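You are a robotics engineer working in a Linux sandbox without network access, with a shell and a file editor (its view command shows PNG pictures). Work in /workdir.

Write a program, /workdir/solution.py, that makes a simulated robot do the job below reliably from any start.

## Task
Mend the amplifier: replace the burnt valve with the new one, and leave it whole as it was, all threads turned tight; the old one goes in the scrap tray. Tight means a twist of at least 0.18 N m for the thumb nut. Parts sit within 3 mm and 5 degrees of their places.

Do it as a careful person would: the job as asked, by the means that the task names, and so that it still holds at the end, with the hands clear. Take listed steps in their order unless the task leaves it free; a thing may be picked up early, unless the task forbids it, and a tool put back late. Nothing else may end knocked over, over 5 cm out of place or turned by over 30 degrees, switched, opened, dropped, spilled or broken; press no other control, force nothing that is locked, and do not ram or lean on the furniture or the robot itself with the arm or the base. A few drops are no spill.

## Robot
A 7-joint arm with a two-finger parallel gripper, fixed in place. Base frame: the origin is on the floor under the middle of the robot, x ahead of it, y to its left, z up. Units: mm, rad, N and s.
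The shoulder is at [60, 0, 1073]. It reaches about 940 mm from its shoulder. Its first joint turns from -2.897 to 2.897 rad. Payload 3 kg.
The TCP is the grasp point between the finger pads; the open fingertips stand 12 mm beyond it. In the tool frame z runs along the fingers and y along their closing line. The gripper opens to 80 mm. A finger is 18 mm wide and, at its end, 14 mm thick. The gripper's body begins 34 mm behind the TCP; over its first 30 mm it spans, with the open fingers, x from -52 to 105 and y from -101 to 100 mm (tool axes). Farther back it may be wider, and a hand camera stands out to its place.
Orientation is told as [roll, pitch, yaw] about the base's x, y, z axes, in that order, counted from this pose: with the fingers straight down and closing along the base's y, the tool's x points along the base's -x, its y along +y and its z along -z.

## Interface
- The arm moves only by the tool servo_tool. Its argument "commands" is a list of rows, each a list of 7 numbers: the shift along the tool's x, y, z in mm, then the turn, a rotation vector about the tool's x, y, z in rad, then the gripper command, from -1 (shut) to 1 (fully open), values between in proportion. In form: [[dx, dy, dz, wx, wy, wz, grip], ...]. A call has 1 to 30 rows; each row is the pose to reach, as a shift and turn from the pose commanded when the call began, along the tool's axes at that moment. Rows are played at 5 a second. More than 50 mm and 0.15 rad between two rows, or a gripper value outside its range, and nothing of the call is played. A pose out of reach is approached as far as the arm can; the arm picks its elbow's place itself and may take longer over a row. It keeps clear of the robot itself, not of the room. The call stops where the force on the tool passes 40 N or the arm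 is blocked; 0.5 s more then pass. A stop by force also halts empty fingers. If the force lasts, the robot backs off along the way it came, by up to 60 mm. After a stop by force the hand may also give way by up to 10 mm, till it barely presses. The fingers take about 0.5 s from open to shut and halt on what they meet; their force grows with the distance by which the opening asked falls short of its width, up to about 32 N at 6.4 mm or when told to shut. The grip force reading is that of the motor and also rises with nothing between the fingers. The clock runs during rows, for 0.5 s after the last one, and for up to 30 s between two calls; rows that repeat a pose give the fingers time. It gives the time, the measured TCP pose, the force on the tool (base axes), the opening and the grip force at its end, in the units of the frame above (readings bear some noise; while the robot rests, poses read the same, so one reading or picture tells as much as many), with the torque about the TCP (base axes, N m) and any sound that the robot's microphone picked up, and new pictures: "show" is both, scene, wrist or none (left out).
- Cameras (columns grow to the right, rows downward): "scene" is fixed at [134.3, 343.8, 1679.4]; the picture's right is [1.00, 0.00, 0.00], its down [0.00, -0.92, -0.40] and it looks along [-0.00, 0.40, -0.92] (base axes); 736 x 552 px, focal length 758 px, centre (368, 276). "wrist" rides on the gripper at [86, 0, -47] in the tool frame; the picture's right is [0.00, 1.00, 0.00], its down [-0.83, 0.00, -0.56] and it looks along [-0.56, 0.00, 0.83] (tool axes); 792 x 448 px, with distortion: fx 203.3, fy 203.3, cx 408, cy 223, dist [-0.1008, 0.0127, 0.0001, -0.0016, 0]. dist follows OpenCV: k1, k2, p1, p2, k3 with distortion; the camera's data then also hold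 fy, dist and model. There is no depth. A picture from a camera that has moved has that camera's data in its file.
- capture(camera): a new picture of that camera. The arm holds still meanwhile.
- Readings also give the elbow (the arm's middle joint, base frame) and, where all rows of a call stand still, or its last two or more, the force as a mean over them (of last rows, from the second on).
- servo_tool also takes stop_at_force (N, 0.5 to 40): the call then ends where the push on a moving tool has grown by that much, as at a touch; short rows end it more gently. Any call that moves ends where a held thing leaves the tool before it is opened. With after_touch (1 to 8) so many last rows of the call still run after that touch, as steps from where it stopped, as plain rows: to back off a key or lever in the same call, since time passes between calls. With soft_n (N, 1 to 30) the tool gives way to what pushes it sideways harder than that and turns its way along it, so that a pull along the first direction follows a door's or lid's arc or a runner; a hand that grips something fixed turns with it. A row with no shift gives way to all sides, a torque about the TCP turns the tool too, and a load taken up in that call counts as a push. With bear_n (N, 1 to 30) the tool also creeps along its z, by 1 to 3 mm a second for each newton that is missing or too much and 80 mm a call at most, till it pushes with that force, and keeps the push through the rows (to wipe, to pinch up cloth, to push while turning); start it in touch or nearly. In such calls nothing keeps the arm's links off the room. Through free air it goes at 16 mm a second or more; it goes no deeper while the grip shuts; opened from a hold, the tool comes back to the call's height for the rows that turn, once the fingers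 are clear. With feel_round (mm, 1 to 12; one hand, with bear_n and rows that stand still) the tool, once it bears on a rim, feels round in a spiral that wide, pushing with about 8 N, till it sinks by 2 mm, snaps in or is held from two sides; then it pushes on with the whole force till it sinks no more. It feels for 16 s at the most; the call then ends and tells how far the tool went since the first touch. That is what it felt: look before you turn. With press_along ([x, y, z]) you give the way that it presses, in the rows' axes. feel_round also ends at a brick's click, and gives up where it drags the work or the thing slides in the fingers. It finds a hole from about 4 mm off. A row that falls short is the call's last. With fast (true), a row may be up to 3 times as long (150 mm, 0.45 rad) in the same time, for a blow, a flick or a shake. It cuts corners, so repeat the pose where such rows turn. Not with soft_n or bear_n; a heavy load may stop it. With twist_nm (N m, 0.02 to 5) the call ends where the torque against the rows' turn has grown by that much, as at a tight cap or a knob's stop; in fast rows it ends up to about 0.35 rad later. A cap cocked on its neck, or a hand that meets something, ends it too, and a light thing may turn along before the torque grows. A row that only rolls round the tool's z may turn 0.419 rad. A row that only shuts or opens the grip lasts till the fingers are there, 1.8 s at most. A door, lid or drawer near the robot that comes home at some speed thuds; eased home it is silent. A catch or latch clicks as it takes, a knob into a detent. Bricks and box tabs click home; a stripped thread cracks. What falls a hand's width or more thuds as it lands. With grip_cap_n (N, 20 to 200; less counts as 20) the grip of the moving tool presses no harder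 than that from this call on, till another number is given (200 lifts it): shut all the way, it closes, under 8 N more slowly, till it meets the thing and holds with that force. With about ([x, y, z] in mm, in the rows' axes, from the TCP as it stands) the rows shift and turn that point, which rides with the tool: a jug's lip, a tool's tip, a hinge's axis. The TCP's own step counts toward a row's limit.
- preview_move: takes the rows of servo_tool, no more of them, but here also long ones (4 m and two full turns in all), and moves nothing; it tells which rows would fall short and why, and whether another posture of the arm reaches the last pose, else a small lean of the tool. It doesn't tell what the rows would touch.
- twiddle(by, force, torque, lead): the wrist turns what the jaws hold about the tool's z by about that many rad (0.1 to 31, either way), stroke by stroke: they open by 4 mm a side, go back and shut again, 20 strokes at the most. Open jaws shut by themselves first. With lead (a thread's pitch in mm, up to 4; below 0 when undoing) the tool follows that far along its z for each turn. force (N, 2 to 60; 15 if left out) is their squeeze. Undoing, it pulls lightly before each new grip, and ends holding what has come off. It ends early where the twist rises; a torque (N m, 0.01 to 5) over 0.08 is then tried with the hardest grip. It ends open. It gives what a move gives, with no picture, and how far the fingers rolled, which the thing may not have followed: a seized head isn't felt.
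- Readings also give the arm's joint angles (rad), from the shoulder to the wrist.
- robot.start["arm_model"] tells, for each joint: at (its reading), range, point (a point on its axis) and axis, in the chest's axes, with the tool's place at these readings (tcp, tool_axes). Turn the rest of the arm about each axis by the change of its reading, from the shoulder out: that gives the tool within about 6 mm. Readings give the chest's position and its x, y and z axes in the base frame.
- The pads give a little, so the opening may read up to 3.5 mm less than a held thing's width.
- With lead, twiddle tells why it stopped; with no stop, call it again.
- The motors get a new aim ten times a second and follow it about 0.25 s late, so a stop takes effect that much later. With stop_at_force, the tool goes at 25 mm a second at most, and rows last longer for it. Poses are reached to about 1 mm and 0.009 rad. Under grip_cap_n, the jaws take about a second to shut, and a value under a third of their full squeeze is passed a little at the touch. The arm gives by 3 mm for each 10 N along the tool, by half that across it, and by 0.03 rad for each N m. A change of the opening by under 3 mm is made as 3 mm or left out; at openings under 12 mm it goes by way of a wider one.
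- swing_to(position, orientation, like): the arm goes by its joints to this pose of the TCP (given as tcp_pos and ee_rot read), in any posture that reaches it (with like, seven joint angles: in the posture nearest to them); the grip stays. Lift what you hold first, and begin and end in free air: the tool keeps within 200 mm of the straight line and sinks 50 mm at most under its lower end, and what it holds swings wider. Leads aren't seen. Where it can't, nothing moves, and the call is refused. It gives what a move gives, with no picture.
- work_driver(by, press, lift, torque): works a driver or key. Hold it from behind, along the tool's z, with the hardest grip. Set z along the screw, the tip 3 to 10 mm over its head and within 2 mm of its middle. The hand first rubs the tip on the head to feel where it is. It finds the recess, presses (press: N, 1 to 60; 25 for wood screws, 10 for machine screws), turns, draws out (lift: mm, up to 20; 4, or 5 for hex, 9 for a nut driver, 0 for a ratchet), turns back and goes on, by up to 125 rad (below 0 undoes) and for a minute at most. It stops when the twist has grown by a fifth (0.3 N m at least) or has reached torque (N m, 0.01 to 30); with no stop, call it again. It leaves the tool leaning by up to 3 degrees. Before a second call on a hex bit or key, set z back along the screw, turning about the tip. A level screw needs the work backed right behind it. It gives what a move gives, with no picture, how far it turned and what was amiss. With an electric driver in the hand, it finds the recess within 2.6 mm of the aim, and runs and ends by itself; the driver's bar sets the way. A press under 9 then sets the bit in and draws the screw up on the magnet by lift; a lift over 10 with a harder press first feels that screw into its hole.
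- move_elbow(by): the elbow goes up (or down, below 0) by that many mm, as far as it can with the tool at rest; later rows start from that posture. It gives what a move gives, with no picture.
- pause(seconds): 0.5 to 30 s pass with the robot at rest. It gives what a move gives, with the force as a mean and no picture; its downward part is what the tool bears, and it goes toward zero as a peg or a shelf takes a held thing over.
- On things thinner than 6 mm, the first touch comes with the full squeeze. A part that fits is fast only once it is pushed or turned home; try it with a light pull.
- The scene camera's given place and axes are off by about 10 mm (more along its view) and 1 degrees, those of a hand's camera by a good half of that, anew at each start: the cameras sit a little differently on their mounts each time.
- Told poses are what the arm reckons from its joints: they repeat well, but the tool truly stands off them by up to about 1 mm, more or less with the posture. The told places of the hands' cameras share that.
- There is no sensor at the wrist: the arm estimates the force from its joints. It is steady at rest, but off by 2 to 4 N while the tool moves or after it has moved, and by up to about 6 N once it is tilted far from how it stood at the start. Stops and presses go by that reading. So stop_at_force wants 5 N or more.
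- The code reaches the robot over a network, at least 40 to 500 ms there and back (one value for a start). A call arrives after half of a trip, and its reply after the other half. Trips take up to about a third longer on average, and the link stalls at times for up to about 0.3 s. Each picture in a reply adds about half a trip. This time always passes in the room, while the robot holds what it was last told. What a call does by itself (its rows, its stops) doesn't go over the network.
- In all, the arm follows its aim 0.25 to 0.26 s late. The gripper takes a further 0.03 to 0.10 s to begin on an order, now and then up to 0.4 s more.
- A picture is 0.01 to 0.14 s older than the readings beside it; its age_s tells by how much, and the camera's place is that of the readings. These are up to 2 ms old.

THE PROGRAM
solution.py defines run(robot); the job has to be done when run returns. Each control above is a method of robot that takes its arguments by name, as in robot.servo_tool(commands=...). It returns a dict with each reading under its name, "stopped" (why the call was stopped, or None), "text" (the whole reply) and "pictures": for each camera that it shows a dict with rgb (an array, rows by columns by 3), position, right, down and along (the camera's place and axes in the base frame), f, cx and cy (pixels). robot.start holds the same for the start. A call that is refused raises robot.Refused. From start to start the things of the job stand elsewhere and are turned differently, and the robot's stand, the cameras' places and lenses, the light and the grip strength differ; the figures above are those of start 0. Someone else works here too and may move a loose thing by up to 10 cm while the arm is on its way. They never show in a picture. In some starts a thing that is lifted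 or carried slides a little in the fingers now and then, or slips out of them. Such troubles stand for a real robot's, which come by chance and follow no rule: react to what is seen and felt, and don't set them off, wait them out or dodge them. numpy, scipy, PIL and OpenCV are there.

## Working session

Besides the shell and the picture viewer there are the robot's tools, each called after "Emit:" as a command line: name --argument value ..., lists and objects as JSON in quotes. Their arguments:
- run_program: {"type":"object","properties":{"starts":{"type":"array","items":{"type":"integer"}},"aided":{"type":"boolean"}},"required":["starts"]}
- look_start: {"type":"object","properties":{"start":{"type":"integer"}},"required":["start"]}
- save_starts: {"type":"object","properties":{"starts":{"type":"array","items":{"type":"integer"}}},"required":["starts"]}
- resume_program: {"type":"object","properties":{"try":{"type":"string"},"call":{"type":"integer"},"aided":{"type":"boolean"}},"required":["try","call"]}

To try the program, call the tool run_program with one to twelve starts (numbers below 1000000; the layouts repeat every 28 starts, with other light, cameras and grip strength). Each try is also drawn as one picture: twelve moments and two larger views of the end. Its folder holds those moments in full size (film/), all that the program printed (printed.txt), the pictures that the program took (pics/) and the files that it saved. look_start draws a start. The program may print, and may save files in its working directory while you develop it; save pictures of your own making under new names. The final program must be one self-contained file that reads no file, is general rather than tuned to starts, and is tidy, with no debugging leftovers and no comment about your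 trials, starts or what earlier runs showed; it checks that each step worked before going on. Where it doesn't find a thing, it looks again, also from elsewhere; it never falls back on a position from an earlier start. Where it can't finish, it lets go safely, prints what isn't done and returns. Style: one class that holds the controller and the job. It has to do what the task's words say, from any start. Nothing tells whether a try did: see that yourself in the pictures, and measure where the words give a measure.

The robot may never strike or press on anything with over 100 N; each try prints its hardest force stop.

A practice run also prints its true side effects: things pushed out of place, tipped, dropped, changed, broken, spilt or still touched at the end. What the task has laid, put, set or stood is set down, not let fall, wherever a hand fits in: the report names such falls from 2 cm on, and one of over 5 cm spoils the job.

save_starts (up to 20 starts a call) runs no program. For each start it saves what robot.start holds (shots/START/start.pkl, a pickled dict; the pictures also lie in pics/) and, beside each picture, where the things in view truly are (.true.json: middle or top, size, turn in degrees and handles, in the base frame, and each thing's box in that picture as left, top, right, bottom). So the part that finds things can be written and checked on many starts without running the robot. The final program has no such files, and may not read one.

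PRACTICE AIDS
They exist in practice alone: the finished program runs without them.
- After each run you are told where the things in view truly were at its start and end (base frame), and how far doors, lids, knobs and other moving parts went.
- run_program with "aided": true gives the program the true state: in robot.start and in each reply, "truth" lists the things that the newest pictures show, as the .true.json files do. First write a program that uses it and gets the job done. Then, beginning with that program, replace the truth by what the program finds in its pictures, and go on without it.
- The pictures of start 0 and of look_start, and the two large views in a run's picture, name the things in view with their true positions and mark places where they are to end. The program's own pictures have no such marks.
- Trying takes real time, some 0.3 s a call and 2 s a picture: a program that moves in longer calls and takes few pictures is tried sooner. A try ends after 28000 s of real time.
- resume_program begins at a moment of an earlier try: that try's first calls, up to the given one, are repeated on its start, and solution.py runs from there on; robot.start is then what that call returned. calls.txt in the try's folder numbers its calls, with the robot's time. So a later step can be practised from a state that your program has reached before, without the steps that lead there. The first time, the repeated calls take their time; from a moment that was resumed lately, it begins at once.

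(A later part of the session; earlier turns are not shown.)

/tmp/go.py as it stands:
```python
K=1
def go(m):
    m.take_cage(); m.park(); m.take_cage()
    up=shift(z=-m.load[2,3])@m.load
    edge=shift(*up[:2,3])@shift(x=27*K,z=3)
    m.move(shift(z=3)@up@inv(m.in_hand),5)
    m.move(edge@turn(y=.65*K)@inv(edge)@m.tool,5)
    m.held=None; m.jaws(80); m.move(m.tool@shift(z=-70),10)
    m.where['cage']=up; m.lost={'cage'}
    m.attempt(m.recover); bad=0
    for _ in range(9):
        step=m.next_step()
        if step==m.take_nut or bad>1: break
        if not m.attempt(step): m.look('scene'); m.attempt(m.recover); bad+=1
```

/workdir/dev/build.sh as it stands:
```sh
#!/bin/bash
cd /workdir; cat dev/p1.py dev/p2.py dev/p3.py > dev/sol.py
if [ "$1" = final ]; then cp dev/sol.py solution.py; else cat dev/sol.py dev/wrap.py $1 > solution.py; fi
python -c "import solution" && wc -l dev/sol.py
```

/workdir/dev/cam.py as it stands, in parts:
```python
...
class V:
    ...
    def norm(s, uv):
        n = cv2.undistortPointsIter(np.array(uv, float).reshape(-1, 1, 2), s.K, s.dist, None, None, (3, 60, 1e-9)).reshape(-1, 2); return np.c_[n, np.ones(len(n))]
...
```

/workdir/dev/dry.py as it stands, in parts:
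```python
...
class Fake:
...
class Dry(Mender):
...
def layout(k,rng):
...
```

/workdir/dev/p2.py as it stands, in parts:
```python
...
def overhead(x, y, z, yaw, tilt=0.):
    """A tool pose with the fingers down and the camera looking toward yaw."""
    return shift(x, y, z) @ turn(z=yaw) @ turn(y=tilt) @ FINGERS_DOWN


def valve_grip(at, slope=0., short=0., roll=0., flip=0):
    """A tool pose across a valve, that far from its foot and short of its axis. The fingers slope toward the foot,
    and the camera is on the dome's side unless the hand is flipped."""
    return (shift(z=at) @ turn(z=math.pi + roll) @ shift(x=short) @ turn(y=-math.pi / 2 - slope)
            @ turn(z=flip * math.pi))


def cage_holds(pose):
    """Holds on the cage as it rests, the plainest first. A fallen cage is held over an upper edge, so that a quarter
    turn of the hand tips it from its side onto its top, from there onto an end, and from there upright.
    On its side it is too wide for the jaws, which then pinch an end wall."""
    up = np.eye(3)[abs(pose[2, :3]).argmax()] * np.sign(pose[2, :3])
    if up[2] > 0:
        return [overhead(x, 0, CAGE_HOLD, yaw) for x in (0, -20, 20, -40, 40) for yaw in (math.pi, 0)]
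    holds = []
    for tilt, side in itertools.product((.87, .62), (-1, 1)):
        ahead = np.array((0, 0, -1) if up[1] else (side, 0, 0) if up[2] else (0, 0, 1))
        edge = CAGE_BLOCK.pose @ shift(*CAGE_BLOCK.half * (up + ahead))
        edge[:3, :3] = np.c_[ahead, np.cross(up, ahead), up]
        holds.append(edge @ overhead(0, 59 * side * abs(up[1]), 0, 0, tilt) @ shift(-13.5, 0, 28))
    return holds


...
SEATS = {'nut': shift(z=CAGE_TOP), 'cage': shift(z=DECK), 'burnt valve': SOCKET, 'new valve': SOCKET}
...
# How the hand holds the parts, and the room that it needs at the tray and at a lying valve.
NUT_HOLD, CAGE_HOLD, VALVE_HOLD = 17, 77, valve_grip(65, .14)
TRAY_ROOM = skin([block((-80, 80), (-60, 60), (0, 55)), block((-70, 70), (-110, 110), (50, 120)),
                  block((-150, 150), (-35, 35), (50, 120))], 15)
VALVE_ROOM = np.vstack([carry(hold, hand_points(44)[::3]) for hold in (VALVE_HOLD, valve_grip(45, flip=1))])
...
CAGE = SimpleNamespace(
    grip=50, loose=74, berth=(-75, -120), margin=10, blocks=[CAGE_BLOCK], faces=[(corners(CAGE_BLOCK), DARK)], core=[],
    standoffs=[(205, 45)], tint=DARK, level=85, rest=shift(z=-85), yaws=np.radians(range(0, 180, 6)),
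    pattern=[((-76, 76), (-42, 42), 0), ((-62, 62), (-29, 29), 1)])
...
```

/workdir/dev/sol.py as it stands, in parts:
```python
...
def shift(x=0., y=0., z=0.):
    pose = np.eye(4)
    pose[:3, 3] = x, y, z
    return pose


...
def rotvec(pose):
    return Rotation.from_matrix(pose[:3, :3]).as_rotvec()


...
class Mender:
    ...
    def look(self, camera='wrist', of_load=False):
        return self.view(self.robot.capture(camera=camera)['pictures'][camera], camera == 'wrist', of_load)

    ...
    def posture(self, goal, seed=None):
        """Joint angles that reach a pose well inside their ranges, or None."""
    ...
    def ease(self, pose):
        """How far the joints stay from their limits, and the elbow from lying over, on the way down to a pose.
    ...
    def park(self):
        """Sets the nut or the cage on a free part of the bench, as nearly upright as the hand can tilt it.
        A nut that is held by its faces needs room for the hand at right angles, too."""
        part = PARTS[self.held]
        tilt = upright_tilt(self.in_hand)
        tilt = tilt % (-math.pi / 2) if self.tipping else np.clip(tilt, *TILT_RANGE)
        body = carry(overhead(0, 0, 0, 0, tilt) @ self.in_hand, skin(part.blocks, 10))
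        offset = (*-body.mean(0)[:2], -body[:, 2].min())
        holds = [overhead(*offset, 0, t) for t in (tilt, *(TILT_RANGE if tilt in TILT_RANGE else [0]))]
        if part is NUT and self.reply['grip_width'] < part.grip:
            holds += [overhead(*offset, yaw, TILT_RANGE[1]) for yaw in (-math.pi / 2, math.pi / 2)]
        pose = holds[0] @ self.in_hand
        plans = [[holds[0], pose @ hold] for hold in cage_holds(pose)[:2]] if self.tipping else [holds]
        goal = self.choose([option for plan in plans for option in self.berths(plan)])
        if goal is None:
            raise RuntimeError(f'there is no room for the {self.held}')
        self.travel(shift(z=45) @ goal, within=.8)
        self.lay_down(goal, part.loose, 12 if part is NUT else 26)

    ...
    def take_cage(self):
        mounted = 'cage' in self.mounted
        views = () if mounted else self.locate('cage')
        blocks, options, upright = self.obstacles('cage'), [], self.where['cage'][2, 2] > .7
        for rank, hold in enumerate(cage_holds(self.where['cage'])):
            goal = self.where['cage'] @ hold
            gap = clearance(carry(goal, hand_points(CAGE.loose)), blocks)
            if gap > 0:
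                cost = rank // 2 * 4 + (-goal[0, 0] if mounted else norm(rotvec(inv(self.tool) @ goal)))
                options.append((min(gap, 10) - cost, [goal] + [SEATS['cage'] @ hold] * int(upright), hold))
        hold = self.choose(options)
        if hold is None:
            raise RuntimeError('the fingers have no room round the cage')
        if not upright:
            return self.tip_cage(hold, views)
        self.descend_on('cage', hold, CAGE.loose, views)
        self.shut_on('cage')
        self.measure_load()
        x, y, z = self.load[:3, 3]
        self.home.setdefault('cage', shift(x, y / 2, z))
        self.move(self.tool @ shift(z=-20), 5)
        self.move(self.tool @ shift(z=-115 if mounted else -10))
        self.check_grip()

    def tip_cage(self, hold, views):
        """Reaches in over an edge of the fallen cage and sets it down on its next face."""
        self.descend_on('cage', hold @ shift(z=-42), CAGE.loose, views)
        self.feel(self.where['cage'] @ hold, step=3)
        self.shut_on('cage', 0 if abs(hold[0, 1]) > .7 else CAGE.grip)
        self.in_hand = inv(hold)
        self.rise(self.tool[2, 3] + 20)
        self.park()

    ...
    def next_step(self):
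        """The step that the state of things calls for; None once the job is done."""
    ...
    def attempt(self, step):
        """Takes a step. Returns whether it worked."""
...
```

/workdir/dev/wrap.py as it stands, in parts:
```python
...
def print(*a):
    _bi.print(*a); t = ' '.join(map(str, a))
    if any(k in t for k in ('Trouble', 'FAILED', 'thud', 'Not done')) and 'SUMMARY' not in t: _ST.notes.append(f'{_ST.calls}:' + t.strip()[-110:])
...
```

View /workdir/runs/082_start110/film.png

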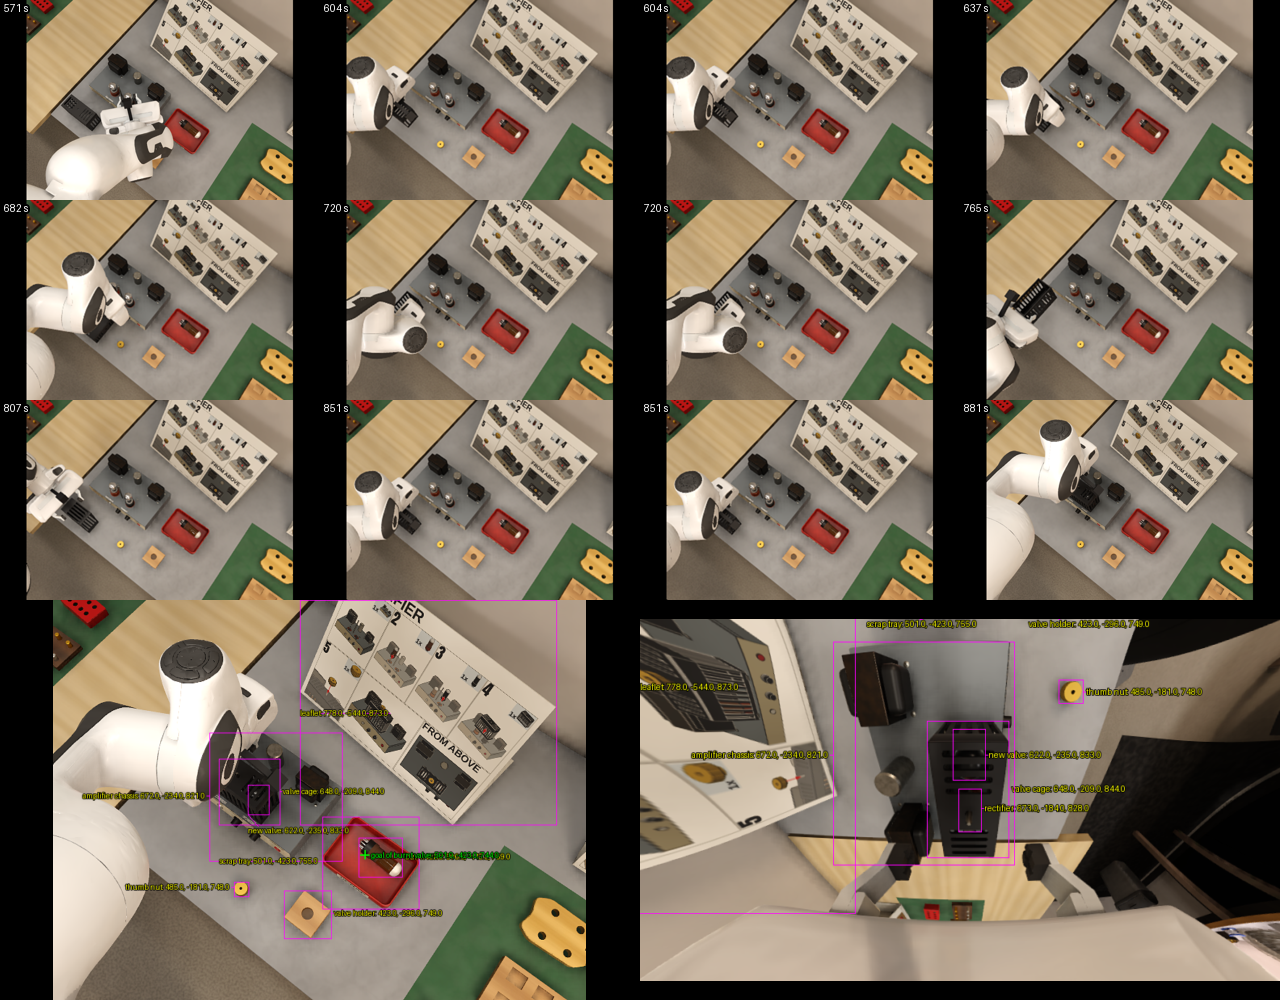

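```bash
cd /workdir; sed -n 12,34p runs/082_start110/printed.txt | cut -c1-150; sed -i 's/^K=1/K=-1/' /tmp/go.py; python dev/resume2.py /tmp/go.py 078_start110:185; cp dev/sol.py dev/dry.py /tmp/dd/dev/; cd /tmp/dd; export OMP_NUM_THREADS=1 OPENBLAS_NUM_THREADS=1; (TOP=1 nohup python dev/dry.py 0 $(seq 0 27) > /tmp/t1 2>&1 &)
```

```text
   213 let_go tool [-75.0,-125.3,76.9]
214 t617 > take_cage []
214 t617 > locate ['cage']
   219 spot cage [-74.9,-124.7,-0.1] err [0.6,-0.3,0.2] tilt 0 vs 0.0
   223 confirm cage share 0.98 err [0.3,-0.3,0.2] tilt 0 vs 0.0
   228 feel False at [-75.9,-124.8,77.2] goal [-75.2,-124.8,76.9] F [0.9, 2.0, -0.3]
   231 shut_on w 53.8 F 22.9
   232 measure_load cage share 0.96 moved [-0.3,0.0,0.2] [0.0,-0.1,0.0] w 53.8 err [0.5,0.0,-0.0] tilt 0 vs 0.4
   MOVED valve cage 237 [584. -96. 792.] -> 238 [ 579. -102.  767.] 135.0 90
238 t649 > recover []
240 t653 > survey []
   245 spot cage [-73.1,-124.7,26.9] err [0.3,0.1,0.2] tilt 90 vs 90.0
   245 spot tray [256.3,47.6,0.2] err [1.8,-0.1,0.5] tilt None vs 0.0
   245 spot holder [220.2,-98.1,0.1] err [0.1,-0.8,0.4] tilt 0 vs 0.0
   245 spot nut [94.1,-141.4,3.5] err [0.5,-1.8,2.2] tilt 0 vs 37.2
245 t660 > take_cage []
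245 t660 > locate ['cage']
   249 spot cage [-72.9,-125.0,26.9] err [0.5,-0.3,0.2] tilt 90 vs 90.0
249 t686 > tip_cage []
   252 confirm cage share 0.94 err [0.7,-0.3,0.7] tilt 90 vs 90.0
   256 feel False at [-91.6,-184.2,53.5] goal [-91.8,-184.1,53.1] F [-1.7, -1.7, 0.4]
   257 feel False at [-59.2,-183.7,25.9] goal [-59.7,-183.9,26.0] F [0.6, -1.0, -0.2]
   258 shut_on w 2.3 F 37.8
1681 dev/sol.py
078_start110:185 573.0
```

Emit:
resume_program --try "078_start110" --call 185 --aided true

```text
start 110: the program ran to its end; ended at 876 s after 166 calls; force stops 0; side effects: none; picture: runs/083_start110/film.png
truly, at the start (base frame, mm): valve cage middle [648.0, -209.0, 844.0], turned -135.0 degrees; rectifier middle [673.0, -184.0, 828.0], turned -135.0 degrees; new valve middle [355.0, -361.0, 755.0], turned 68.0 degrees; thumb nut middle [648.0, -209.0, 898.0], turned -135.0 degrees; burnt valve middle [622.0, -235.0, 833.0], turned -135.0 degrees; scrap top [501.0, -423.0, 744.0], turned -135.0 degrees; valve holder middle [423.0, -296.0, 749.0], turned -135.0 degrees; amplifier chassis middle [672.0, -234.0, 821.0], turned -135.0 degrees
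truly, at the end (base frame, mm): valve cage middle [648.0, -209.0, 844.0], turned -135.0 degrees; rectifier middle [673.0, -184.0, 828.0], turned -135.0 degrees; new valve middle [622.0, -235.0, 833.0], turned 171.0 degrees; thumb nut middle [485.0, -181.0, 748.0], turned -167.0 degrees; burnt valve middle [506.0, -443.0, 759.0], turned -52.0 degrees; scrap top [501.0, -423.0, 744.0], turned -135.0 degrees; amplifier chassis middle [672.0, -234.0, 821.0], turned -135.0 degrees; valve holder middle [423.0, -296.0, 749.0], turned -135.0 degrees; scrap tray middle [501.0, -423.0, 755.0], turned -135.0 degrees; leaflet middle [778.0, -544.0, 873.0], turned -143.0 degrees
5.8] goal [-91.8,-184.9,25.5] F [-1.9, 1.3, -3.6]
   257 shut_on w 2.3 F 38.3
258 t697 > park []
   262 feel False at [-135.5,-167.7,90.4] goal [-135.7,-167.7,91.3] F [-0.6, 0.4, -2.1]
   264 feel True at [-135.9,-167.8,78.7] goal [-135.7,-167.7,67.3] F [-1.0, 2.0, 0.1]
   265 let_go tool [-135.7,-167.9,78.4]
266 t725 > take_cage []
266 t725 > locate ['cage']
   272 spot cage [-94.9,-125.9,92.0] 
272 t735 > tip_cage []
   275 confirm cage share 0.97 
   278 feel False at [-151.4,-182.1,90.8] goal [-151.2,-181.8,90.5] F [0.6, -0.9, 0.9]
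   279 feel False at [-128.7,-158.7,63.6] goal [-128.4,-159.1,63.5] F [-0.1, -1.3, -0.1]
   280 shut_on w 53.8 F 22.8
281 t753 > park []
   287 feel False at [-57.3,-145.6,119.1] goal [-57.4,-145.0,119.3] F [-0.4, 1.9, -4.0]
   289 feel True at [-57.2,-145.2,107.1] goal [-57.4,-145.0,95.3] F [-0.4, 3.0, -0.4]
   290 let_go tool [-57.2,-145.2,107.0]
291 t776 > take_cage []
291 t776 > locate ['cage']
   297 spot cage [-29.0,-145.8,60.1] err [0.5,-0.3,0.4] tilt 90 vs 89.9
297 t786 > tip_cage []
   300 confirm cage share 1.00 err [0.6,-0.2,0.4] tilt 90 vs 89.9
   304 feel False at [-140.2,-146.5,118.8] goal [-140.3,-145.9,118.9] F [-0.3, -1.1, 0.0]
   308 feel False at [-108.5,-145.4,90.9] goal [-108.2,-145.9,91.8] F [0.0, -1.6, -0.3]
   309 shut_on w 53.8 F 22.3
310 t806 > park []
   315 feel False at [-43.1,-145.4,91.2] goal [-43.4,-145.0,91.3] F [0.4, 1.3, -3.3]
   317 feel True at [-43.4,-144.8,78.4] goal [-43.4,-145.0,67.3] F [0.1, 1.1, -1.1]
   318 let_go tool [-43.6,-144.8,78.4]
319 t829 > take_cage []
319 t829 > locate ['cage']
   325 spot cage [-74.8,-145.1,-0.2] err [-0.0,-0.1,0.1] tilt 0 vs 0.0
   329 confirm cage share 1.00 err [-0.1,-0.0,0.3] tilt 0 vs 0.0
   333 feel False at [-74.7,-144.8,77.0] goal [-74.9,-145.0,77.0] F [0.5, 0.3, -0.6]
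   334 shut_on w 53.8 F 22.8
   335 measure_load cage share 0.98 moved [0.4,0.0,0.3] [0.0,-0.1,0.0] w 53.8 err [0.3,0.1,0.0] tilt 0 vs 0.1
337 t853 > fit_cage []
   338 measure_load cage share 0.95 moved [0.2,0.0,-0.4] [0.0,-0.0,0.0] w 53.8 err [0.7,-0.3,0.4] tilt 0 vs 0.1
   341 measure_load cage share 0.97 moved [-0.1,0.0,0.7] [0.0,0.0,0.0] w 53.8 err [0.7,0.0,0.5] tilt 0 vs 0.1
   343 feel False at [-0.1,-0.7,154.9] goal [-0.2,-0.3,155.2] F [0.2, -0.4, -2.9]
   349 feel False at [-0.6,-0.4,135.0] goal [-0.2,-0.3,131.2] F [0.2, 0.6, 5.8]
   349 settle_cage True [-0.6,-0.4,135.0] goal [-0.2,-0.3,135.2]
   350 let_go tool [-0.6,-0.5,135.0]
END calls 351 time 875.7
SUMMARY [] True
```

```bash
cd /workdir; cat > /tmp/go.py <<'E'
def go(m):
    bad=0
    for _ in range(9):
        step=m.next_step()
        if step==m.take_nut or bad>1: break
        if not m.attempt(step): m.look('scene'); m.attempt(m.recover); bad+=1
E
python dev/resume2.py /tmp/go.py 078_start109:200; cat /tmp/t1 | sed 's/calls.*az/az/' | cut -c1-230
```

```text
1681 dev/sol.py
078_start109:200 660.0
0 ok az -42 steps 16 cpu 43 [(-75, -125, 1), (-103, -114, 1), (-95, -125, 0), (-29, -145, 0), (-75, -145, 0), (0, 0, 0)]
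1 ok az -35 steps 17 cpu 61 [(-75, -125, 1), (-105, -124, 1), (-75, -125, 1), (-29, -145, 0), (-75, -145, 0), (0, 0, 0)]
2 ok az -42 steps 15 cpu 50 [(-75, -125, 1), (-85, -124, 1), (-95, -125, 1), (-29, -145, 0), (-75, -145, 0), (0, 0, 0)]
3 ok az -35 steps 15 cpu 52 [(-75, -125, 1), (-113, -124, 1), (-75, -125, 1), (-29, -145, 0), (-75, -145, 0), (0, 0, 0)]
4 ok az -42 steps 15 cpu 51 [(-75, -125, 1), (-101, -118, 1), (-95, -125, 1), (-29, -145, 0), (-75, -145, 0), (0, 0, 0)]
5 ok az -92 steps 16 cpu 65 [(-135, -125, 1), (-166, -130, 1), (345, -125, 1), (378, -32, 0), (-115, -125, 1), (0, 0, 0)]
6 ok az -42 steps 15 cpu 55 [(-75, -125, 1), (-102, -125, 1), (-95, -125, 1), (-29, -145, 0), (-75, -145, 0), (0, 0, 0)]
7 ok az -92 steps 15 cpu 65 [(-135, -125, 1), (-161, -132, 1), (-115, -125, 1), (358, -92, 0), (-95, -145, 0), (0, 0, 0)]
8 ok az -42 steps 16 cpu 55 [(-135, -125, 1), (-167, -127, 1), (-95, -125, 1), (-29, -145, 0), (-75, -145, 0), (0, 0, 0)]
```

Emit:
resume_program --try "078_start109" --call 200 --aided true

```text
start 109: the program ran to its end; ended at 718 s after 38 calls; force stops 0; side effects: none; picture: runs/084_start109/film.png
truly, at the start (base frame, mm): valve cage middle [174.0, 683.0, 844.0], turned -45.0 degrees; rectifier middle [148.0, 709.0, 828.0], turned -45.0 degrees; new valve middle [147.0, 436.0, 755.0], turned -161.0 degrees; thumb nut middle [174.0, 683.0, 898.0], turned -45.0 degrees; burnt valve middle [199.0, 658.0, 833.0], turned -45.0 degrees; scrap top [387.0, 536.0, 744.0], turned -45.0 degrees
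truly, at the end (base frame, mm): valve cage middle [174.0, 682.0, 844.0], turned -45.0 degrees; rectifier middle [149.0, 709.0, 828.0], turned -45.0 degrees; new valve middle [199.0, 658.0, 833.0], turned -92.0 degrees; thumb nut middle [103.0, 563.0, 748.0], turned -86.0 degrees; burnt valve middle [396.0, 529.0, 759.0], turned -133.0 degrees; scrap top [387.0, 536.0, 744.0], turned -45.0 degrees; amplifier chassis middle [198.0, 707.0, 821.0], turned -45.0 degrees; valve holder middle [177.0, 486.0, 749.0], turned -37.0 degrees; leaflet middle [424.0, 829.0, 873.0], turned -36.0 degrees; scrap tray middle [387.0, 536.0, 755.0], turned -45.0 degrees
RESUME 200 660.7
200 t661 > take_cage []
200 t661 > locate ['cage']
   206 spot cage [-53.0,-91.4,-0.2] err [0.1,0.0,0.0] tilt 0 vs 0.0
   210 confirm cage share 0.87 err [0.6,-0.3,0.4] tilt 0 vs 0.0
   212 feel False at [-93.2,-91.3,76.8] goal [-92.6,-91.7,77.2] F [0.7, -0.4, 0.7]
   215 shut_on w 53.8 F 18.3
   216 measure_load cage share 0.99 moved [-2.1,0.0,-0.1] [0.0,-0.2,0.0] w 53.8 err [-1.6,-0.1,0.3] tilt 0 vs 0.2
218 t686 > fit_cage []
   219 measure_load cage share 0.98 moved [-0.2,0.0,-0.3] [0.0,0.0,0.0] w 53.8 err [-1.8,-0.2,0.7] tilt 0 vs 0.3
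   225 measure_load cage share 0.92 moved [-0.2,0.0,0.1] [0.0,-0.1,0.0] w 53.8 err [-1.3,0.3,-0.0] tilt 1 vs 0.4
   230 feel False at [-37.2,0.2,155.3] goal [-37.7,-0.3,155.6] F [2.0, 1.0, 0.0]
   236 feel False at [-38.8,-0.4,135.7] goal [-37.7,-0.3,131.6] F [-0.5, 6.0, 4.9]
   236 settle_cage True [-38.8,-0.4,135.7] goal [-37.7,-0.3,135.6]
   237 let_go tool [-38.9,-0.4,135.8]
END calls 238 time 718.3
SUMMARY [] True
```

```bash
cd /workdir; cat /tmp/t1 | sed 's/calls.*az/az/' | cut -c1-230 | tail -n +10; pgrep -af dry.py
```

```text
9 ok az -35 steps 16 cpu 72 [(-75, -125, 1), (-106, -128, 1), (-95, -125, 1), (-29, -145, 0), (-75, -145, 0), (0, 0, 0)]
10 ok az -35 steps 15 cpu 43 [(-75, -125, 1), (-111, -137, 1), (-75, -125, 1), (-29, -145, 0), (-75, -145, 0), (0, 0, 0)]
11 FAIL RuntimeError('a pose is out of reach') ['mend', 'attempt', 'take_cage', 'take_cage', 'tip_cage', 'tip_cage', 'descend_on', 'descend_on', 'travel'] az -35 steps 12 cpu 56 [(-75, -125, 1), (-99, -117, 1), (345, -105, 1), (-9
12 ok az -42 steps 16 cpu 55 [(385, -125, 1), (361, -121, 1), (-95, -125, 1), (-29, -145, 0), (-75, -145, 0), (0, 0, 0)]
13 ok az -92 steps 16 cpu 61 [(-135, -125, 1), (-155, -116, 1), (185, -125, 1), (185, -79, 0), (-115, -125, 1), (0, 0, 0)]
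14 ok az -35 steps 15 cpu 41 [(-75, -125, 1), (-102, -121, 1), (-75, -125, 1), (-29, -145, 0), (-75, -145, 0), (0, 0, 0)]
15 FAIL RuntimeError('a pose is out of reach') ['mend', 'attempt', 'fit_cage', 'travel'] az -35 steps 14 cpu 45 [(385, -105, 1), (364, -95, 1), (-75, -125, 1), (-29, -145, 0), (-75, -145, 0)]
16 ok az -42 steps 16 cpu 50 [(-95, -125, 1), (-129, -114, 1), (-95, -125, 1), (-29, -145, 0), (-75, -145, 0), (0, 0, 0)]
17 ok az -42 steps 16 cpu 68 [(-135, -125, 1), (-157, -130, 1), (-95, -125, 1), (-29, -145, 0), (-95, -125, 1), (0, 0, 0)]
18 ok az -42 steps 15 cpu 48 [(-75, -125, 1), (-97, -135, 1), (-95, -125, 1), (-29, -145, 0), (-75, -145, 0), (0, 0, 0)]
19 FAIL RuntimeError('a pose is out of reach') ['mend', 'attempt', 'take_cage', 'take_cage', 'tip_cage', 'tip_cage', 'descend_on', 'descend_on', 'travel'] az -92 steps 13 cpu 39 [(-135, -125, 1), (-155, -128, 1), (-115, -125, 1), 
20 ok az -42 steps 15 cpu 36 [(-75, -125, 1), (-100, -117, 1), (-95, -125, 1), (-29, -145, 0), (-75, -145, 0), (0, 0, 0)]
21 FAIL RuntimeError('a pose is out of reach') ['mend', 'attempt', 'take_cage', 'take_cage', 'tip_cage', 'tip_cage', 'descend_on', 'descend_on', 'travel'] az -42 steps 11 cpu 30 [(-75, -125, 1), (-99, -123, 1), (305, -125, 0), (-2
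22 ok az -35 steps 15 cpu 44 [(-75, -125, 1), (-102, -126, 1), (-75, -125, 1), (-29, -145, 0), (-75, -145, 0), (0, 0, 0)]
23 ok az -92 steps 15 cpu 62 [(-135, -125, 1), (-155, -131, 1), (-115, -125, 1), (185, 21, 0), (-95, -145, 0), (0, 0, 0)]
    short 0.029 [ 2.86  0.44 -1.79  2.41  0.34  0.97  1.94] ['fit_valve', 'travel', 'cross_to', 'move', 'play']
24 ok az -92 steps 15 cpu 58 [(-135, -125, 1), (-156, -124, 1), (325, -105, 1), (331, -65, 0), (-115, -125, 1), (0, 0, 0)]
25 FAIL RuntimeError('a pose is out of reach') ['mend', 'attempt', 'take_cage', 'take_cage', 'tip_cage', 'tip_cage', 'descend_on', 'descend_on', 'travel'] az -35 steps 11 cpu 33 [(-75, -125, 1), (-93, -139, 1), (285, -125, 1), (-9
26 ok az -42 steps 15 cpu 40 [(-75, -125, 1), (-104, -131, 1), (-95, -125, 1), (-29, -145, 0), (-75, -145, 0), (0, 0, 0)]
27 FAIL RuntimeError('a pose is out of reach') ['mend', 'attempt', 'take_cage', 'take_cage', 'tip_cage', 'tip_cage', 'descend_on', 'descend_on', 'travel'] az -35 steps 12 cpu 46 [(-95, -125, 1), (-124, -129, 1), (345, -105, 1), (-
```

```bash
cd /workdir; export OMP_NUM_THREADS=1 OPENBLAS_NUM_THREADS=1; python - <<'E'
import sys; sys.path.insert(0,'dev')
from dry import *
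np.set_printoptions(precision=2,suppress=True,linewidth=160)
for k in range(28):
    st,A,th=layout(k,np.random.default_rng(k)); r=Fake(st); m=Dry(r); m.frame=A; out=[]
    for yaw in (math.pi,0):
        h=SEATS['cage']@overhead(0,0,CAGE_HOLD,yaw); q=m.posture(shift(z=135)@h)
        out.append(f"ease {m.ease(h):.2f} q135 {None if q is None else q}")
    print(k,' | '.join(out))
E
```

```text
0 ease 0.95 q135 [ 1.57  0.55  0.03  1.45 -0.02  1.15 -1.53] | ease 0.50 q135 [ 1.7   0.55 -0.12  1.45  0.07  1.15  1.56]
1 ease 0.97 q135 [ 1.37  0.28  0.02  1.86 -0.01  1.   -0.97] | ease 0.00 q135 [ 1.88  0.32 -0.54  1.85  0.19  1.02  2.04]
2 ease 0.95 q135 [ 1.5   0.38  0.03  1.71 -0.01  1.05 -1.61] | ease 0.57 q135 [ 1.6   0.38 -0.09  1.71  0.04  1.05  1.5 ]
3 ease 1.00 q135 [ 1.27  0.33  0.    1.79 -0.    1.03 -1.08] | ease 0.09 q135 [ 1.67  0.36 -0.44  1.78  0.17  1.04  1.95]
4 ease 0.77 q135 [ 0.4   0.04  0.    2.18 -0.    0.92 -1.17] | ease 0.11 q135 [ 0.48  0.04 -0.08  2.18  0.    0.92  1.97]
5 ease 1.00 q135 [ 0.91  0.35 -0.    1.76  0.    1.03 -0.66] | ease 0.00 q135 [ 0.28  0.45  0.72  1.75 -0.33  1.07 -3.6 ]
6 ease 0.69 q135 [ 0.88 -0.02  0.    2.26  0.    0.9  -1.47] | ease 0.41 q135 [ 0.88 -0.02  0.01  2.26  0.    0.9   1.67]
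7 ease 0.97 q135 [ 1.43  0.37  0.02  1.73 -0.01  1.05 -0.9 ] | ease 0.00 q135 [ 2.03  0.45 -0.67  1.72  0.31  1.08  2.04]
8 ease 0.84 q135 [ 1.49  0.09  0.02  2.12 -0.    0.93 -1.62] | ease 0.56 q135 [ 1.55  0.09 -0.03  2.12  0.    0.93  1.51]
9 ease 0.61 q135 [-0.21 -0.09  0.    2.34  0.    0.89 -1.  ] | ease 0.00 q135 None
10 ease 1.00 q135 [ 1.27  0.33  0.    1.79 -0.    1.03 -1.08] | ease 0.09 q135 [ 1.67  0.36 -0.44  1.78  0.17  1.04  1.95]
11 ease 0.97 q135 [ 1.39  0.5   0.02  1.53 -0.01  1.12 -0.94] | ease 0.05 q135 [ 1.89  0.58 -0.62  1.52  0.36  1.16  1.99]
12 ease 0.61 q135 [-0.44 -0.09  0.    2.34  0.    0.89 -1.22] | ease 0.16 q135 [-0.55 -0.09  0.11  2.34  0.01  0.89  1.91]
13 ease 0.97 q135 [ 1.49  0.47  0.02  1.57 -0.01  1.1  -0.84] | ease 0.00 q135 [ 2.1   0.6  -0.75  1.55  0.43  1.16  2.05]
14 ease 1.00 q135 [ 0.58  0.37  0.    1.72 -0.    1.05 -0.99] | ease 0.05 q135 [ 1.1   0.44 -0.59  1.71  0.27  1.07  1.98]
15 ease 0.93 q135 [ 1.42  0.16  0.02  2.02 -0.    0.96 -0.92] | ease 0.01 q135 None
16 ease 0.95 q135 [ 1.5   0.38  0.03  1.71 -0.01  1.05 -1.61] | ease 0.57 q135 [ 1.6   0.38 -0.09  1.71  0.04  1.05  1.5 ]
17 ease 1.00 q135 [-1.15  0.24  0.    1.91 -0.    0.99 -1.15] | ease 0.12 q135 [-0.85  0.25 -0.32  1.91  0.1   0.99  1.93]
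18 ease 1.00 q135 [ 0.44  0.23  0.    1.93 -0.    0.98 -1.13] | ease 0.09 q135 [ 0.76  0.24 -0.33  1.93  0.09  0.98  1.95]
19 ease 0.97 q135 [ 1.43  0.37  0.02  1.72 -0.01  1.05 -0.9 ] | ease 0.00 q135 [ 2.03  0.45 -0.67  1.72  0.31  1.08  2.04]
20 ease 1.00 q135 [ 1.08  0.5   0.    1.52 -0.    1.12 -1.27] | ease 0.28 q135 [ 1.32  0.52 -0.29  1.52  0.16  1.13  1.78]
21 ease 0.95 q135 [ 1.21  0.63  0.    1.31 -0.    1.2  -1.14] | ease 0.18 q135 [ 1.5   0.67 -0.41  1.3   0.27  1.22  1.87]
22 ease 0.69 q135 [ 0.53 -0.02  0.    2.26  0.    0.9  -1.04] | ease 0.00 q135 None
23 ease 1.00 q135 [ 0.69  0.34  0.    1.77 -0.    1.03 -0.88] | ease 0.00 q135 [ 1.37  0.46 -0.78  1.76  0.36  1.08  2.04]
24 ease 1.00 q135 [ 0.91  0.35 -0.    1.76  0.    1.04 -0.66] | ease 0.00 q135 [ 0.28  0.45  0.72  1.75 -0.33  1.07 -3.6 ]
25 ease 0.97 q135 [ 1.39  0.5   0.02  1.53 -0.01  1.12 -0.94] | ease 0.05 q135 [ 1.89  0.58 -0.62  1.52  0.36  1.16  1.99]
26 ease 1.00 q135 [-0.34  0.28  0.    1.85 -0.    1.01 -1.13] | ease 0.11 q135 [-0.    0.3  -0.37  1.85  0.13  1.01  1.93]
27 ease 0.97 q135 [ 1.39  0.5   0.02  1.53 -0.01  1.12 -0.94] | ease 0.05 q135 [ 1.89  0.58 -0.62  1.52  0.36  1.16  1.99]
```

```bash
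cd /workdir; python - <<'E'
def sub(f,a,b):
    s=open(f).read(); assert s.count(a)==1,(s.count(a),a); open(f,'w').write(s.replace(a,b))
p2,p3='dev/p2.py','dev/p3.py'
sub(p2,"for x in (0, -20, 20, -40, 40) for yaw in (math.pi, 0)]","for yaw in (math.pi, 0) for x in (0, -20, 20, -40, 40)]")
sub(p3,'''                cost = rank // 2 * 4 + (-goal[0, 0] if mounted else norm(rotvec(inv(self.tool) @ goal)))
                options.append((min(gap, 10) - cost, [goal] + [SEATS['cage'] @ hold] * int(upright), hold))
''','''                options.append((min(gap, 4) - rank, [goal, SEATS['cage'] @ hold if upright else goal @ RUN_UP], hold))
''')
sub(p3,"hold @ shift(z=-42), CAGE.loose","hold @ RUN_UP, CAGE.loose")
sub(p3,'''        pose = holds[0] @ self.in_hand
        plans = [[holds[0], pose @ hold] for hold in cage_holds(pose)[:2]] if self.tipping else [holds]
''','''        plans, pose = [holds], holds[0] @ self.in_hand
        if self.tipping:
            plans = [[holds[0], pose @ hold, pose @ hold @ RUN_UP] for hold in cage_holds(pose)[:2]]
''')
sub(p2,"NUT_HOLD, CAGE_HOLD, VALVE_HOLD = 17, 77, valve_grip(65, .14)\n","NUT_HOLD, CAGE_HOLD, VALVE_HOLD = 17, 77, valve_grip(65, .14)\nRUN_UP = shift(z=-42)  # from where the fingers reach in over an edge of a fallen cage\n")
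E
dev/build.sh; awk 'length>120{print FILENAME": "FNR}' dev/sol.py; cp dev/sol.py dev/dry.py /tmp/dd/dev/; cd /tmp/dd; export OMP_NUM_THREADS=1 OPENBLAS_NUM_THREADS=1; (TOP=1 timeout 570 python dev/dry.py 0 11 15 19 21 25 27 > /tmp/t1 2>&1 & TOP=-1 timeout 570 python dev/dry.py 0 1 5 6 9 13 12 21 > /tmp/t2 2>&1; wait); cat /tmp/t1 /tmp/t2 | sed 's/calls.*az/az/' | cut -c1-260
```

```text
1682 dev/sol.py
    short 0.034 [ 1.88  0.58 -0.17  1.98 -1.28  0.49  2.08] ['take_cage', 'tip_cage', 'park', 'lay_down', 'move', 'play']
    short 0.051 [ 1.93  0.62 -0.23  1.97 -1.27  0.46  2.08] ['take_cage', 'tip_cage', 'park', 'lay_down', 'move', 'play']
11 ok az -35 steps 16 cpu 98 [(-75, -125, 1), (-98, -125, 1), (345, -105, 1), (378, -118, 0), (-94, -125, 1), (0, 0, 0)]
15 FAIL RuntimeError('the fingers have no room round the cage') ['mend', 'attempt', 'take_cage', 'take_cage'] az -35 steps 10 cpu 27 [(385, -105, 1), (362, -113, 1)]
19 ok az -92 steps 17 cpu 66 [(-135, -125, 1), (-165, -121, 1), (-115, -125, 1), (-115, -79, 0), (-95, -125, 1), (0, 0, 0)]
21 ok az -42 steps 15 cpu 76 [(-75, -125, 1), (-106, -117, 1), (305, -145, 0), (-9, -165, 0), (-75, -125, 1), (0, 0, 0)]
25 ok az -35 steps 15 cpu 82 [(-75, -125, 1), (-94, -127, 1), (325, -105, 1), (31, -165, 0), (-75, -145, 0), (0, 0, 0)]
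    short 0.032 [ 1.88  0.58 -0.17  1.98 -1.28  0.49  2.08] ['take_cage', 'tip_cage', 'park', 'lay_down', 'move', 'play']
    short 0.05 [ 1.93  0.62 -0.23  1.97 -1.27  0.46  2.08] ['take_cage', 'tip_cage', 'park', 'lay_down', 'move', 'play']
27 ok az -35 steps 16 cpu 97 [(-95, -125, 1), (-119, -129, 1), (345, -105, 1), (378, -118, 0), (-94, -125, 1), (0, 0, 0)]
1 ok az -35 steps 17 cpu 72 [(-75, -125, 1), (-51, -133, 1), (-75, -125, 1), (-29, -145, 0), (-75, -145, 0), (0, 0, 0)]
5 FAIL RuntimeError('the fingers have no room round the cage') ['mend', 'attempt', 'take_cage', 'take_cage'] az -92 steps 10 cpu 25 [(-135, -125, 1), (-105, -132, 1)]
6 ok az -42 steps 15 cpu 58 [(-75, -125, 1), (-52, -126, 1), (-95, -125, 1), (-29, -145, 0), (-75, -145, 0), (0, 0, 0)]
9 ok az -35 steps 16 cpu 66 [(-75, -125, 1), (-64, -125, 1), (-75, -125, 1), (-29, -145, 0), (-75, -145, 0), (0, 0, 0)]
13 ok az -92 steps 16 cpu 54 [(-135, -125, 1), (-117, -126, 1), (-115, -125, 1), (185, -79, 0), (-115, -125, 1), (0, 0, 0)]
12 ok az -42 steps 16 cpu 50 [(385, -125, 1), (369, -125, 1), (-95, -125, 1), (-29, -145, 0), (-75, -145, 0), (0, 0, 0)]
21 ok az -42 steps 15 cpu 73 [(-75, -125, 1), (-80, -128, 1), (-75, -125, 1), (-9, -165, 0), (-75, -145, 0), (0, 0, 0)]
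```

```bash
cd /workdir; dev/build.sh; cp dev/sol.py dev/dry.py /tmp/dd/dev/; cd /tmp/dd; export OMP_NUM_THREADS=1 OPENBLAS_NUM_THREADS=1; (nohup sh -c 'for s in 0 1 2; do python dev/dry.py $s $(seq 0 27); done' > /tmp/t1 2>&1 &)
```

```text
1682 dev/sol.py
```

Emit:
run_program --starts '[120,121,122,123,124,125,126,127,128,129,130,131]'

```text
start 120: the program ran to its end; ended at 806 s after 287 calls; force stops 0; side effects: none; picture: runs/085_start120/film.png
truly, at the start (base frame, mm): valve cage middle [90.0, 556.0, 844.0], turned 0.0 degrees; rectifier middle [54.0, 556.0, 828.0], turned 0.0 degrees; new valve middle [125.0, 419.0, 755.0], turned -110.0 degrees; thumb nut middle [90.0, 556.0, 898.0], turned 0.0 degrees; burnt valve middle [126.0, 556.0, 833.0], turned 0.0 degrees; scrap top [345.0, 603.0, 744.0], turned 0.0 degrees; amplifier chassis middle [90.0, 591.0, 821.0], turned 0.0 degrees; valve holder middle [310.0, 458.0, 749.0], turned 0.0 degrees
truly, at the end (base frame, mm): valve cage middle [90.0, 556.0, 844.0], turned 0.0 degrees; rectifier middle [54.0, 556.0, 828.0], turned 0.0 degrees; new valve middle [126.0, 556.0, 833.0], turned -22.0 degrees; thumb nut middle [90.0, 556.0, 898.0], turned -30.0 degrees; burnt valve middle [337.0, 604.0, 759.0], turned -112.0 degrees; scrap top [345.0, 603.0, 744.0], turned 0.0 degrees; amplifier chassis middle [90.0, 590.0, 821.0], turned 0.0 degrees; valve holder middle [310.0, 458.0, 749.0], turned 0.0 degrees; scrap tray middle [345.0, 603.0, 755.0], turned 0.0 degrees; leaflet middle [243.0, 894.0, 873.0], turned -8.0 degrees
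124.5,-0.3] 
   136 spot tray [256.9,48.1,-0.3] 
   136 spot holder [220.5,-98.2,-0.1] 
   136 spot new valve [99.4,-64.0,16.8] 
   136 spot nut [285.1,-125.0,-0.0] 
   140 confirm new valve share 0.73 
   142 feel False at [99.7,-126.7,15.9] goal [99.4,-127.1,15.9] F [1.2, 1.3, -0.1]
   143 shut_on w 27.0 F 20.8
   145 measure_load new valve share 0.94 moved [1.0,0.0,-0.7] [0.0,-0.6,0.0] w 27.0 
145 t462 > fit_valve []
   150 measure_load new valve share 0.97 moved [-0.6,0.0,-0.1] [0.0,0.1,0.0] w 27.0 
   157 feel True at [37.7,-1.2,114.1] goal [37.3,-1.1,108.5] F [-2.3, 0.0, 1.3]
   ! 166 servo_tool None ['heard: snap'] [127.8, 555.2, 848.5] 27.0
   166 push_valve True [37.5,-0.8,108.2] F [-2.9, -3.8, 14.1]
   167 let_go tool [37.5,-0.9,108.2]
168 t490 > take_cage []
168 t490 > locate ['cage']
   174 spot cage [-115.2,-124.2,-0.2] 
   178 confirm cage share 0.96 
   183 feel False at [-115.7,-124.1,77.2] goal [-115.3,-124.2,76.9] F [0.3, 0.2, 2.3]
   184 shut_on w 53.9 F 17.5
   185 measure_load cage share 0.93 moved [0.6,0.0,-0.2] [0.0,-0.1,0.0] w 53.9 
187 t515 > fit_cage []
   188 measure_load cage share 0.92 moved [-0.0,0.0,-0.2] [0.0,-0.1,0.0] w 53.9 
   191 measure_load cage share 0.93 moved [-0.4,0.0,0.1] [0.0,0.0,0.0] w 53.9 
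   196 feel False at [0.0,-0.5,154.8] goal [0.2,-0.1,155.3] F [1.0, -0.3, 0.5]
   202 feel True at [0.5,0.0,135.1] goal [0.2,-0.1,131.3] F [0.5, 0.5, 0.7]
   202 settle_cage True [0.5,0.0,135.1] goal [0.2,-0.1,135.3]
   203 let_go tool [0.5,0.0,135.1]
204 t540 > take_nut []
204 t540 > locate ['nut']
   209 spot nut [285.0,-124.9,-0.2] 
   212 confirm nut share 1.00 
   214 feel False at [285.0,-125.3,16.6] goal [285.1,-125.0,16.8] F [0.9, 0.9, 2.7]
   216 shut_on w 25.0 F 16.8
217 t567 > fit_nut []
   221 measure_load nut share 0.88 moved [1.0,0.0,-1.2] [0.0,0.1,0.0] w 25.0 
   227 feel True at [-0.1,0.1,171.4] goal [-0.3,1.1,165.5] F [1.1, 0.5, 3.0]
   228 twiddle [0.1,-0.2,169.6] ('', 12.497) w 38.9
   234 twiddle [0.3,-0.2,167.5] ('', 12.497) w 38.7
   237 twiddle [0.1,-0.5,166.1] ('', 12.497) w 38.7
   ! 240 twiddle the twist at the wrist rose to the torque asked for [] [90.3, 556.1, 907.9] 38.9
   240 twiddle [-0.0,0.0,167.6] ('the twist at the wrist rose to the torque asked for', 1.745) w 38.9
240 t763 > tighten_nut []
   263 stroke mean -0.071 max -0.037
   285 stroke mean 0.176 max 0.375
END calls 287 time 806.0 cpu 117 side -42 [1.13,0.57,0.01,2.23,1.8,1.34,0.34]

SUMMARY [] fitted ['cage', 'new valve', 'nut'] True

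start 121: the program ran to its end; ended at 1028 s after 329 calls; force stops 0; side effects: none; picture: runs/085_start121/film.png
truly, at the start (base frame, mm): valve cage middle [542.0, -103.0, 844.0], turned -135.0 degrees; rectifier middle [567.0, -78.0, 828.0], turned -135.0 degrees; new valve middle [338.0, -167.0, 755.0], turned 155.0 degrees; thumb nut middle [542.0, -103.0, 898.0], turned -135.0 degrees; burnt valve middle [516.0, -129.0, 833.0], turned -135.0 degrees; scrap top [394.0, -317.0, 744.0], turned -135.0 degrees
truly, at the end (base frame, mm): valve cage middle [542.0, -104.0, 844.0], turned -135.0 degrees; rectifier middle [567.0, -78.0, 828.0], turned -135.0 degrees; new valve middle [516.0, -129.0, 833.0], turned 164.0 degrees; thumb nut middle [541.0, -103.0, 898.0], turned -4.0 degrees; burnt valve middle [387.0, -325.0, 759.0], turned 138.0 degrees; scrap top [395.0, -317.0, 744.0], turned -135.0 degrees; amplifier chassis middle [566.0, -128.0, 821.0], turned -135.0 degrees; valve holder middle [305.0, -126.0, 749.0], turned -135.0 degrees; leaflet middle [697.0, -382.0, 873.0], turned -123.0 degrees; scrap tray middle [395.0, -317.0, 755.0], turned -135.0 degrees
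,-124.9,-0.3] 
   164 spot tray [255.4,47.1,0.5] 
   164 spot holder [182.3,-152.3,-0.3] 
   164 spot new valve [244.6,-62.0,16.7] 
   164 spot nut [37.2,-147.2,16.0] 
   168 confirm new valve share 0.60 
   173 feel False at [307.7,-65.0,16.2] goal [307.5,-64.8,16.2] F [1.7, 0.0, 0.2]
   174 shut_on w 27.0 F 25.2
   176 measure_load new valve share 0.74 moved [0.9,0.0,-1.2] [0.0,-0.4,0.0] w 27.0 
176 t636 > fit_valve []
   182 measure_load new valve share 0.95 moved [0.1,0.0,0.7] [0.0,-2.1,0.0] w 27.0 
   187 feel True at [38.0,-1.5,115.3] goal [38.4,-0.7,109.6] F [-1.2, 1.3, 0.7]
   ! 194 servo_tool None ['heard: snap'] [514.4, -129.1, 849.6] 27.0
   194 push_valve True [37.6,-0.8,109.7] F [-2.7, 1.2, 9.6]
   195 let_go tool [37.6,-0.8,109.7]
196 t672 > take_cage []
196 t672 > locate ['cage']
   203 spot cage [-75.1,-124.5,-0.5] 
   207 confirm cage share 0.92 
   210 feel False at [-75.5,-124.8,76.0] goal [-75.3,-124.4,76.6] F [0.0, -2.3, -1.4]
   214 shut_on w 54.0 F 20.0
   215 measure_load cage share 0.90 moved [0.5,0.0,-0.7] [0.0,-0.2,0.0] w 54.0 
217 t707 > fit_cage []
   218 measure_load cage share 0.88 moved [-0.2,0.0,-0.9] [0.0,-0.2,0.0] w 54.0 
   221 measure_load cage share 0.93 moved [0.3,0.0,0.6] [0.0,0.1,0.0] w 54.0 
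   223 feel False at [0.0,0.6,154.5] goal [0.4,-0.1,154.3] F [0.3, 0.5, -3.8]
   230 feel True at [0.7,0.2,134.5] goal [0.4,-0.1,130.3] F [0.0, 0.3, 0.3]
   230 settle_cage True [0.7,0.2,134.5] goal [0.4,-0.1,134.3]
   231 let_go tool [0.7,0.2,134.5]
232 t736 > take_nut []
232 t736 > locate ['nut']
   239 spot nut [45.3,-146.1,-0.1] 
   244 confirm nut share 1.00 
   249 feel False at [45.7,-146.5,16.4] goal [45.2,-146.0,16.8] F [0.1, -0.1, -1.6]
   255 shut_on w 25.2 F 24.5
256 t778 > fit_nut []
   260 measure_load nut share 0.51 moved [-0.4,0.0,0.1] [0.0,-1.2,0.0] w 25.2 
   266 feel True at [0.7,-0.6,171.7] goal [0.9,-0.8,167.1] F [0.7, 0.8, -1.8]
   267 twiddle [-0.3,0.0,170.1] ('', 12.497) w 38.9
   270 twiddle [0.4,-0.6,165.7] ('', 12.497) w 40.3
   276 twiddle [0.2,-0.4,166.4] ('', 12.497) w 39.2
   ! 279 twiddle the twist at the wrist rose to the torque asked for [] [541.3, -103.1, 907.8] 40.0
   279 twiddle [0.2,-0.1,167.9] ('the twist at the wrist rose to the torque asked for', 0.733) w 40.0
279 t971 > tighten_nut []
   302 stroke mean 0.033 max 0.060
   327 stroke mean 0.326 max 0.455
END calls 329 time 1028.1 cpu 113 side -35 [-0.61,0.35,0.07,2.69,2.41,1.34,0.05]

SUMMARY [] fitted ['cage', 'new valve', 'nut'] True

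start 122: the program ran to its end; ended at 918 s after 315 calls; force stops 0; side effects: none; picture: runs/085_start122/film.png
truly, at the start (base frame, mm): valve cage middle [245.0, 612.0, 844.0], turned -45.0 degrees; rectifier middle [219.0, 638.0, 828.0], turned -45.0 degrees; new valve middle [284.0, 337.0, 755.0], turned -127.0 degrees; thumb nut middle [245.0, 612.0, 898.0], turned -45.0 degrees; burnt valve middle [270.0, 587.0, 833.0], turned -45.0 degrees; scrap top [458.0, 465.0, 744.0], turned -45.0 degrees; machine head middle [499.0, 178.0, 764.0], turned -53.0 degrees
truly, at the end (base frame, mm): valve cage middle [244.0, 612.0, 844.0], turned -45.0 degrees; rectifier middle [219.0, 638.0, 828.0], turned -45.0 degrees; new valve middle [270.0, 587.0, 833.0], turned -91.0 degrees; thumb nut middle [245.0, 612.0, 898.0], turned -75.0 degrees; burnt valve middle [467.0, 457.0, 759.0], turned -132.0 degrees; scrap top [458.0, 465.0, 744.0], turned -45.0 degrees; amplifier chassis middle [269.0, 637.0, 821.0], turned -45.0 degrees; valve holder middle [331.0, 387.0, 749.0], turned -45.0 degrees; scrap tray middle [458.0, 465.0, 755.0], turned -45.0 degrees; leaflet middle [521.0, 806.0, 873.0], turned -53.0 degrees
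ad new valve share 0.86 moved [-1.2,0.0,0.3] [0.0,-0.3,0.0] w 26.8 
154 t530 > fit_valve []
   160 measure_load new valve share 0.99 moved [0.7,0.0,0.2] [0.0,-0.0,0.0] w 26.8 
   168 feel True at [37.8,-0.8,121.5] goal [37.5,-0.9,116.5] F [3.2, 1.8, 1.5]
   ! 177 servo_tool None ['heard: snap'] [270.5, 585.5, 856.1] 26.8
   177 push_valve True [37.3,-0.5,116.0] F [0.9, -1.2, 14.7]
   178 let_go tool [37.3,-0.5,116.0]
179 t564 > take_cage []
179 t564 > locate ['cage']
   186 spot cage [-74.4,-125.6,-0.3] 
   190 confirm cage share 0.96 
   192 feel False at [-74.5,-125.3,75.9] goal [-74.5,-125.5,76.7] F [0.4, 0.2, 2.0]
   197 shut_on w 53.8 F 20.0
   198 measure_load cage share 0.85 moved [0.3,0.0,-0.4] [0.0,-0.1,0.0] w 53.8 
200 t591 > fit_cage []
   201 measure_load cage share 0.88 moved [-0.2,0.0,-0.1] [0.0,0.1,0.0] w 53.8 
   204 measure_load cage share 0.86 moved [0.2,0.0,0.8] [0.0,-0.1,0.0] w 53.8 
   206 feel False at [0.1,0.0,154.1] goal [-0.1,-0.4,154.3] F [0.1, -0.7, 0.0]
   209 feel True at [-0.3,-0.6,134.2] goal [-0.1,-0.4,130.3] F [0.0, 0.1, 1.3]
   209 settle_cage True [-0.3,-0.6,134.2] goal [-0.1,-0.4,134.3]
   210 let_go tool [-0.3,-0.6,134.2]
211 t612 > take_nut []
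211 t612 > locate ['nut']
   216 spot nut [85.3,-145.3,-0.2] 
Trouble: the nut is no longer where it was.
219 t631 > recover []
221 t635 > survey []
   225 spot tray [256.0,47.5,0.2] 
   225 spot holder [220.1,-98.2,-0.0] 
   225 spot nut [146.7,-135.0,3.5] 
225 t639 > take_nut []
225 t639 > locate ['nut']
   229 spot nut [147.0,-141.4,-0.3] 
   232 confirm nut share 1.00 
   234 feel False at [146.6,-141.4,17.3] goal [146.9,-141.4,16.7] F [0.8, 0.6, 0.5]
   236 shut_on w 24.8 F 20.1
237 t677 > fit_nut []
   241 measure_load nut share 0.87 moved [1.2,0.0,-0.9] [0.0,0.0,0.0] w 24.8 
   248 feel True at [-0.5,0.4,172.1] goal [-1.0,1.0,166.6] F [2.3, -4.4, 2.5]
   249 twiddle [0.6,-0.6,171.4] ('', 12.497) w 38.9
   255 twiddle [0.4,0.0,166.9] ('', 12.497) w 40.0
   261 twiddle [0.4,-0.2,167.3] ('', 12.497) w 38.9
   ! 265 twiddle the twist at the wrist rose to the torque asked for [] [244.6, 612.7, 907.7] 39.8
   265 twiddle [-0.2,0.4,167.6] ('the twist at the wrist rose to the torque asked for', 0.192) w 39.8
265 t871 > tighten_nut []
   291 stroke mean -0.037 max 0.012
   313 stroke mean 0.192 max 0.425
END calls 315 time 918.1 cpu 110 side -35 [0.96,0.57,0.1,2.21,2.37,1.13,0.21]

SUMMARY ['219:Trouble: the nut is no longer where it was.'] fitted ['cage', 'new valve', 'nut'] True

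start 123: the program ran to its end; ended at 889 s after 297 calls; force stops 0; side effects: none; picture: runs/085_start123/film.png
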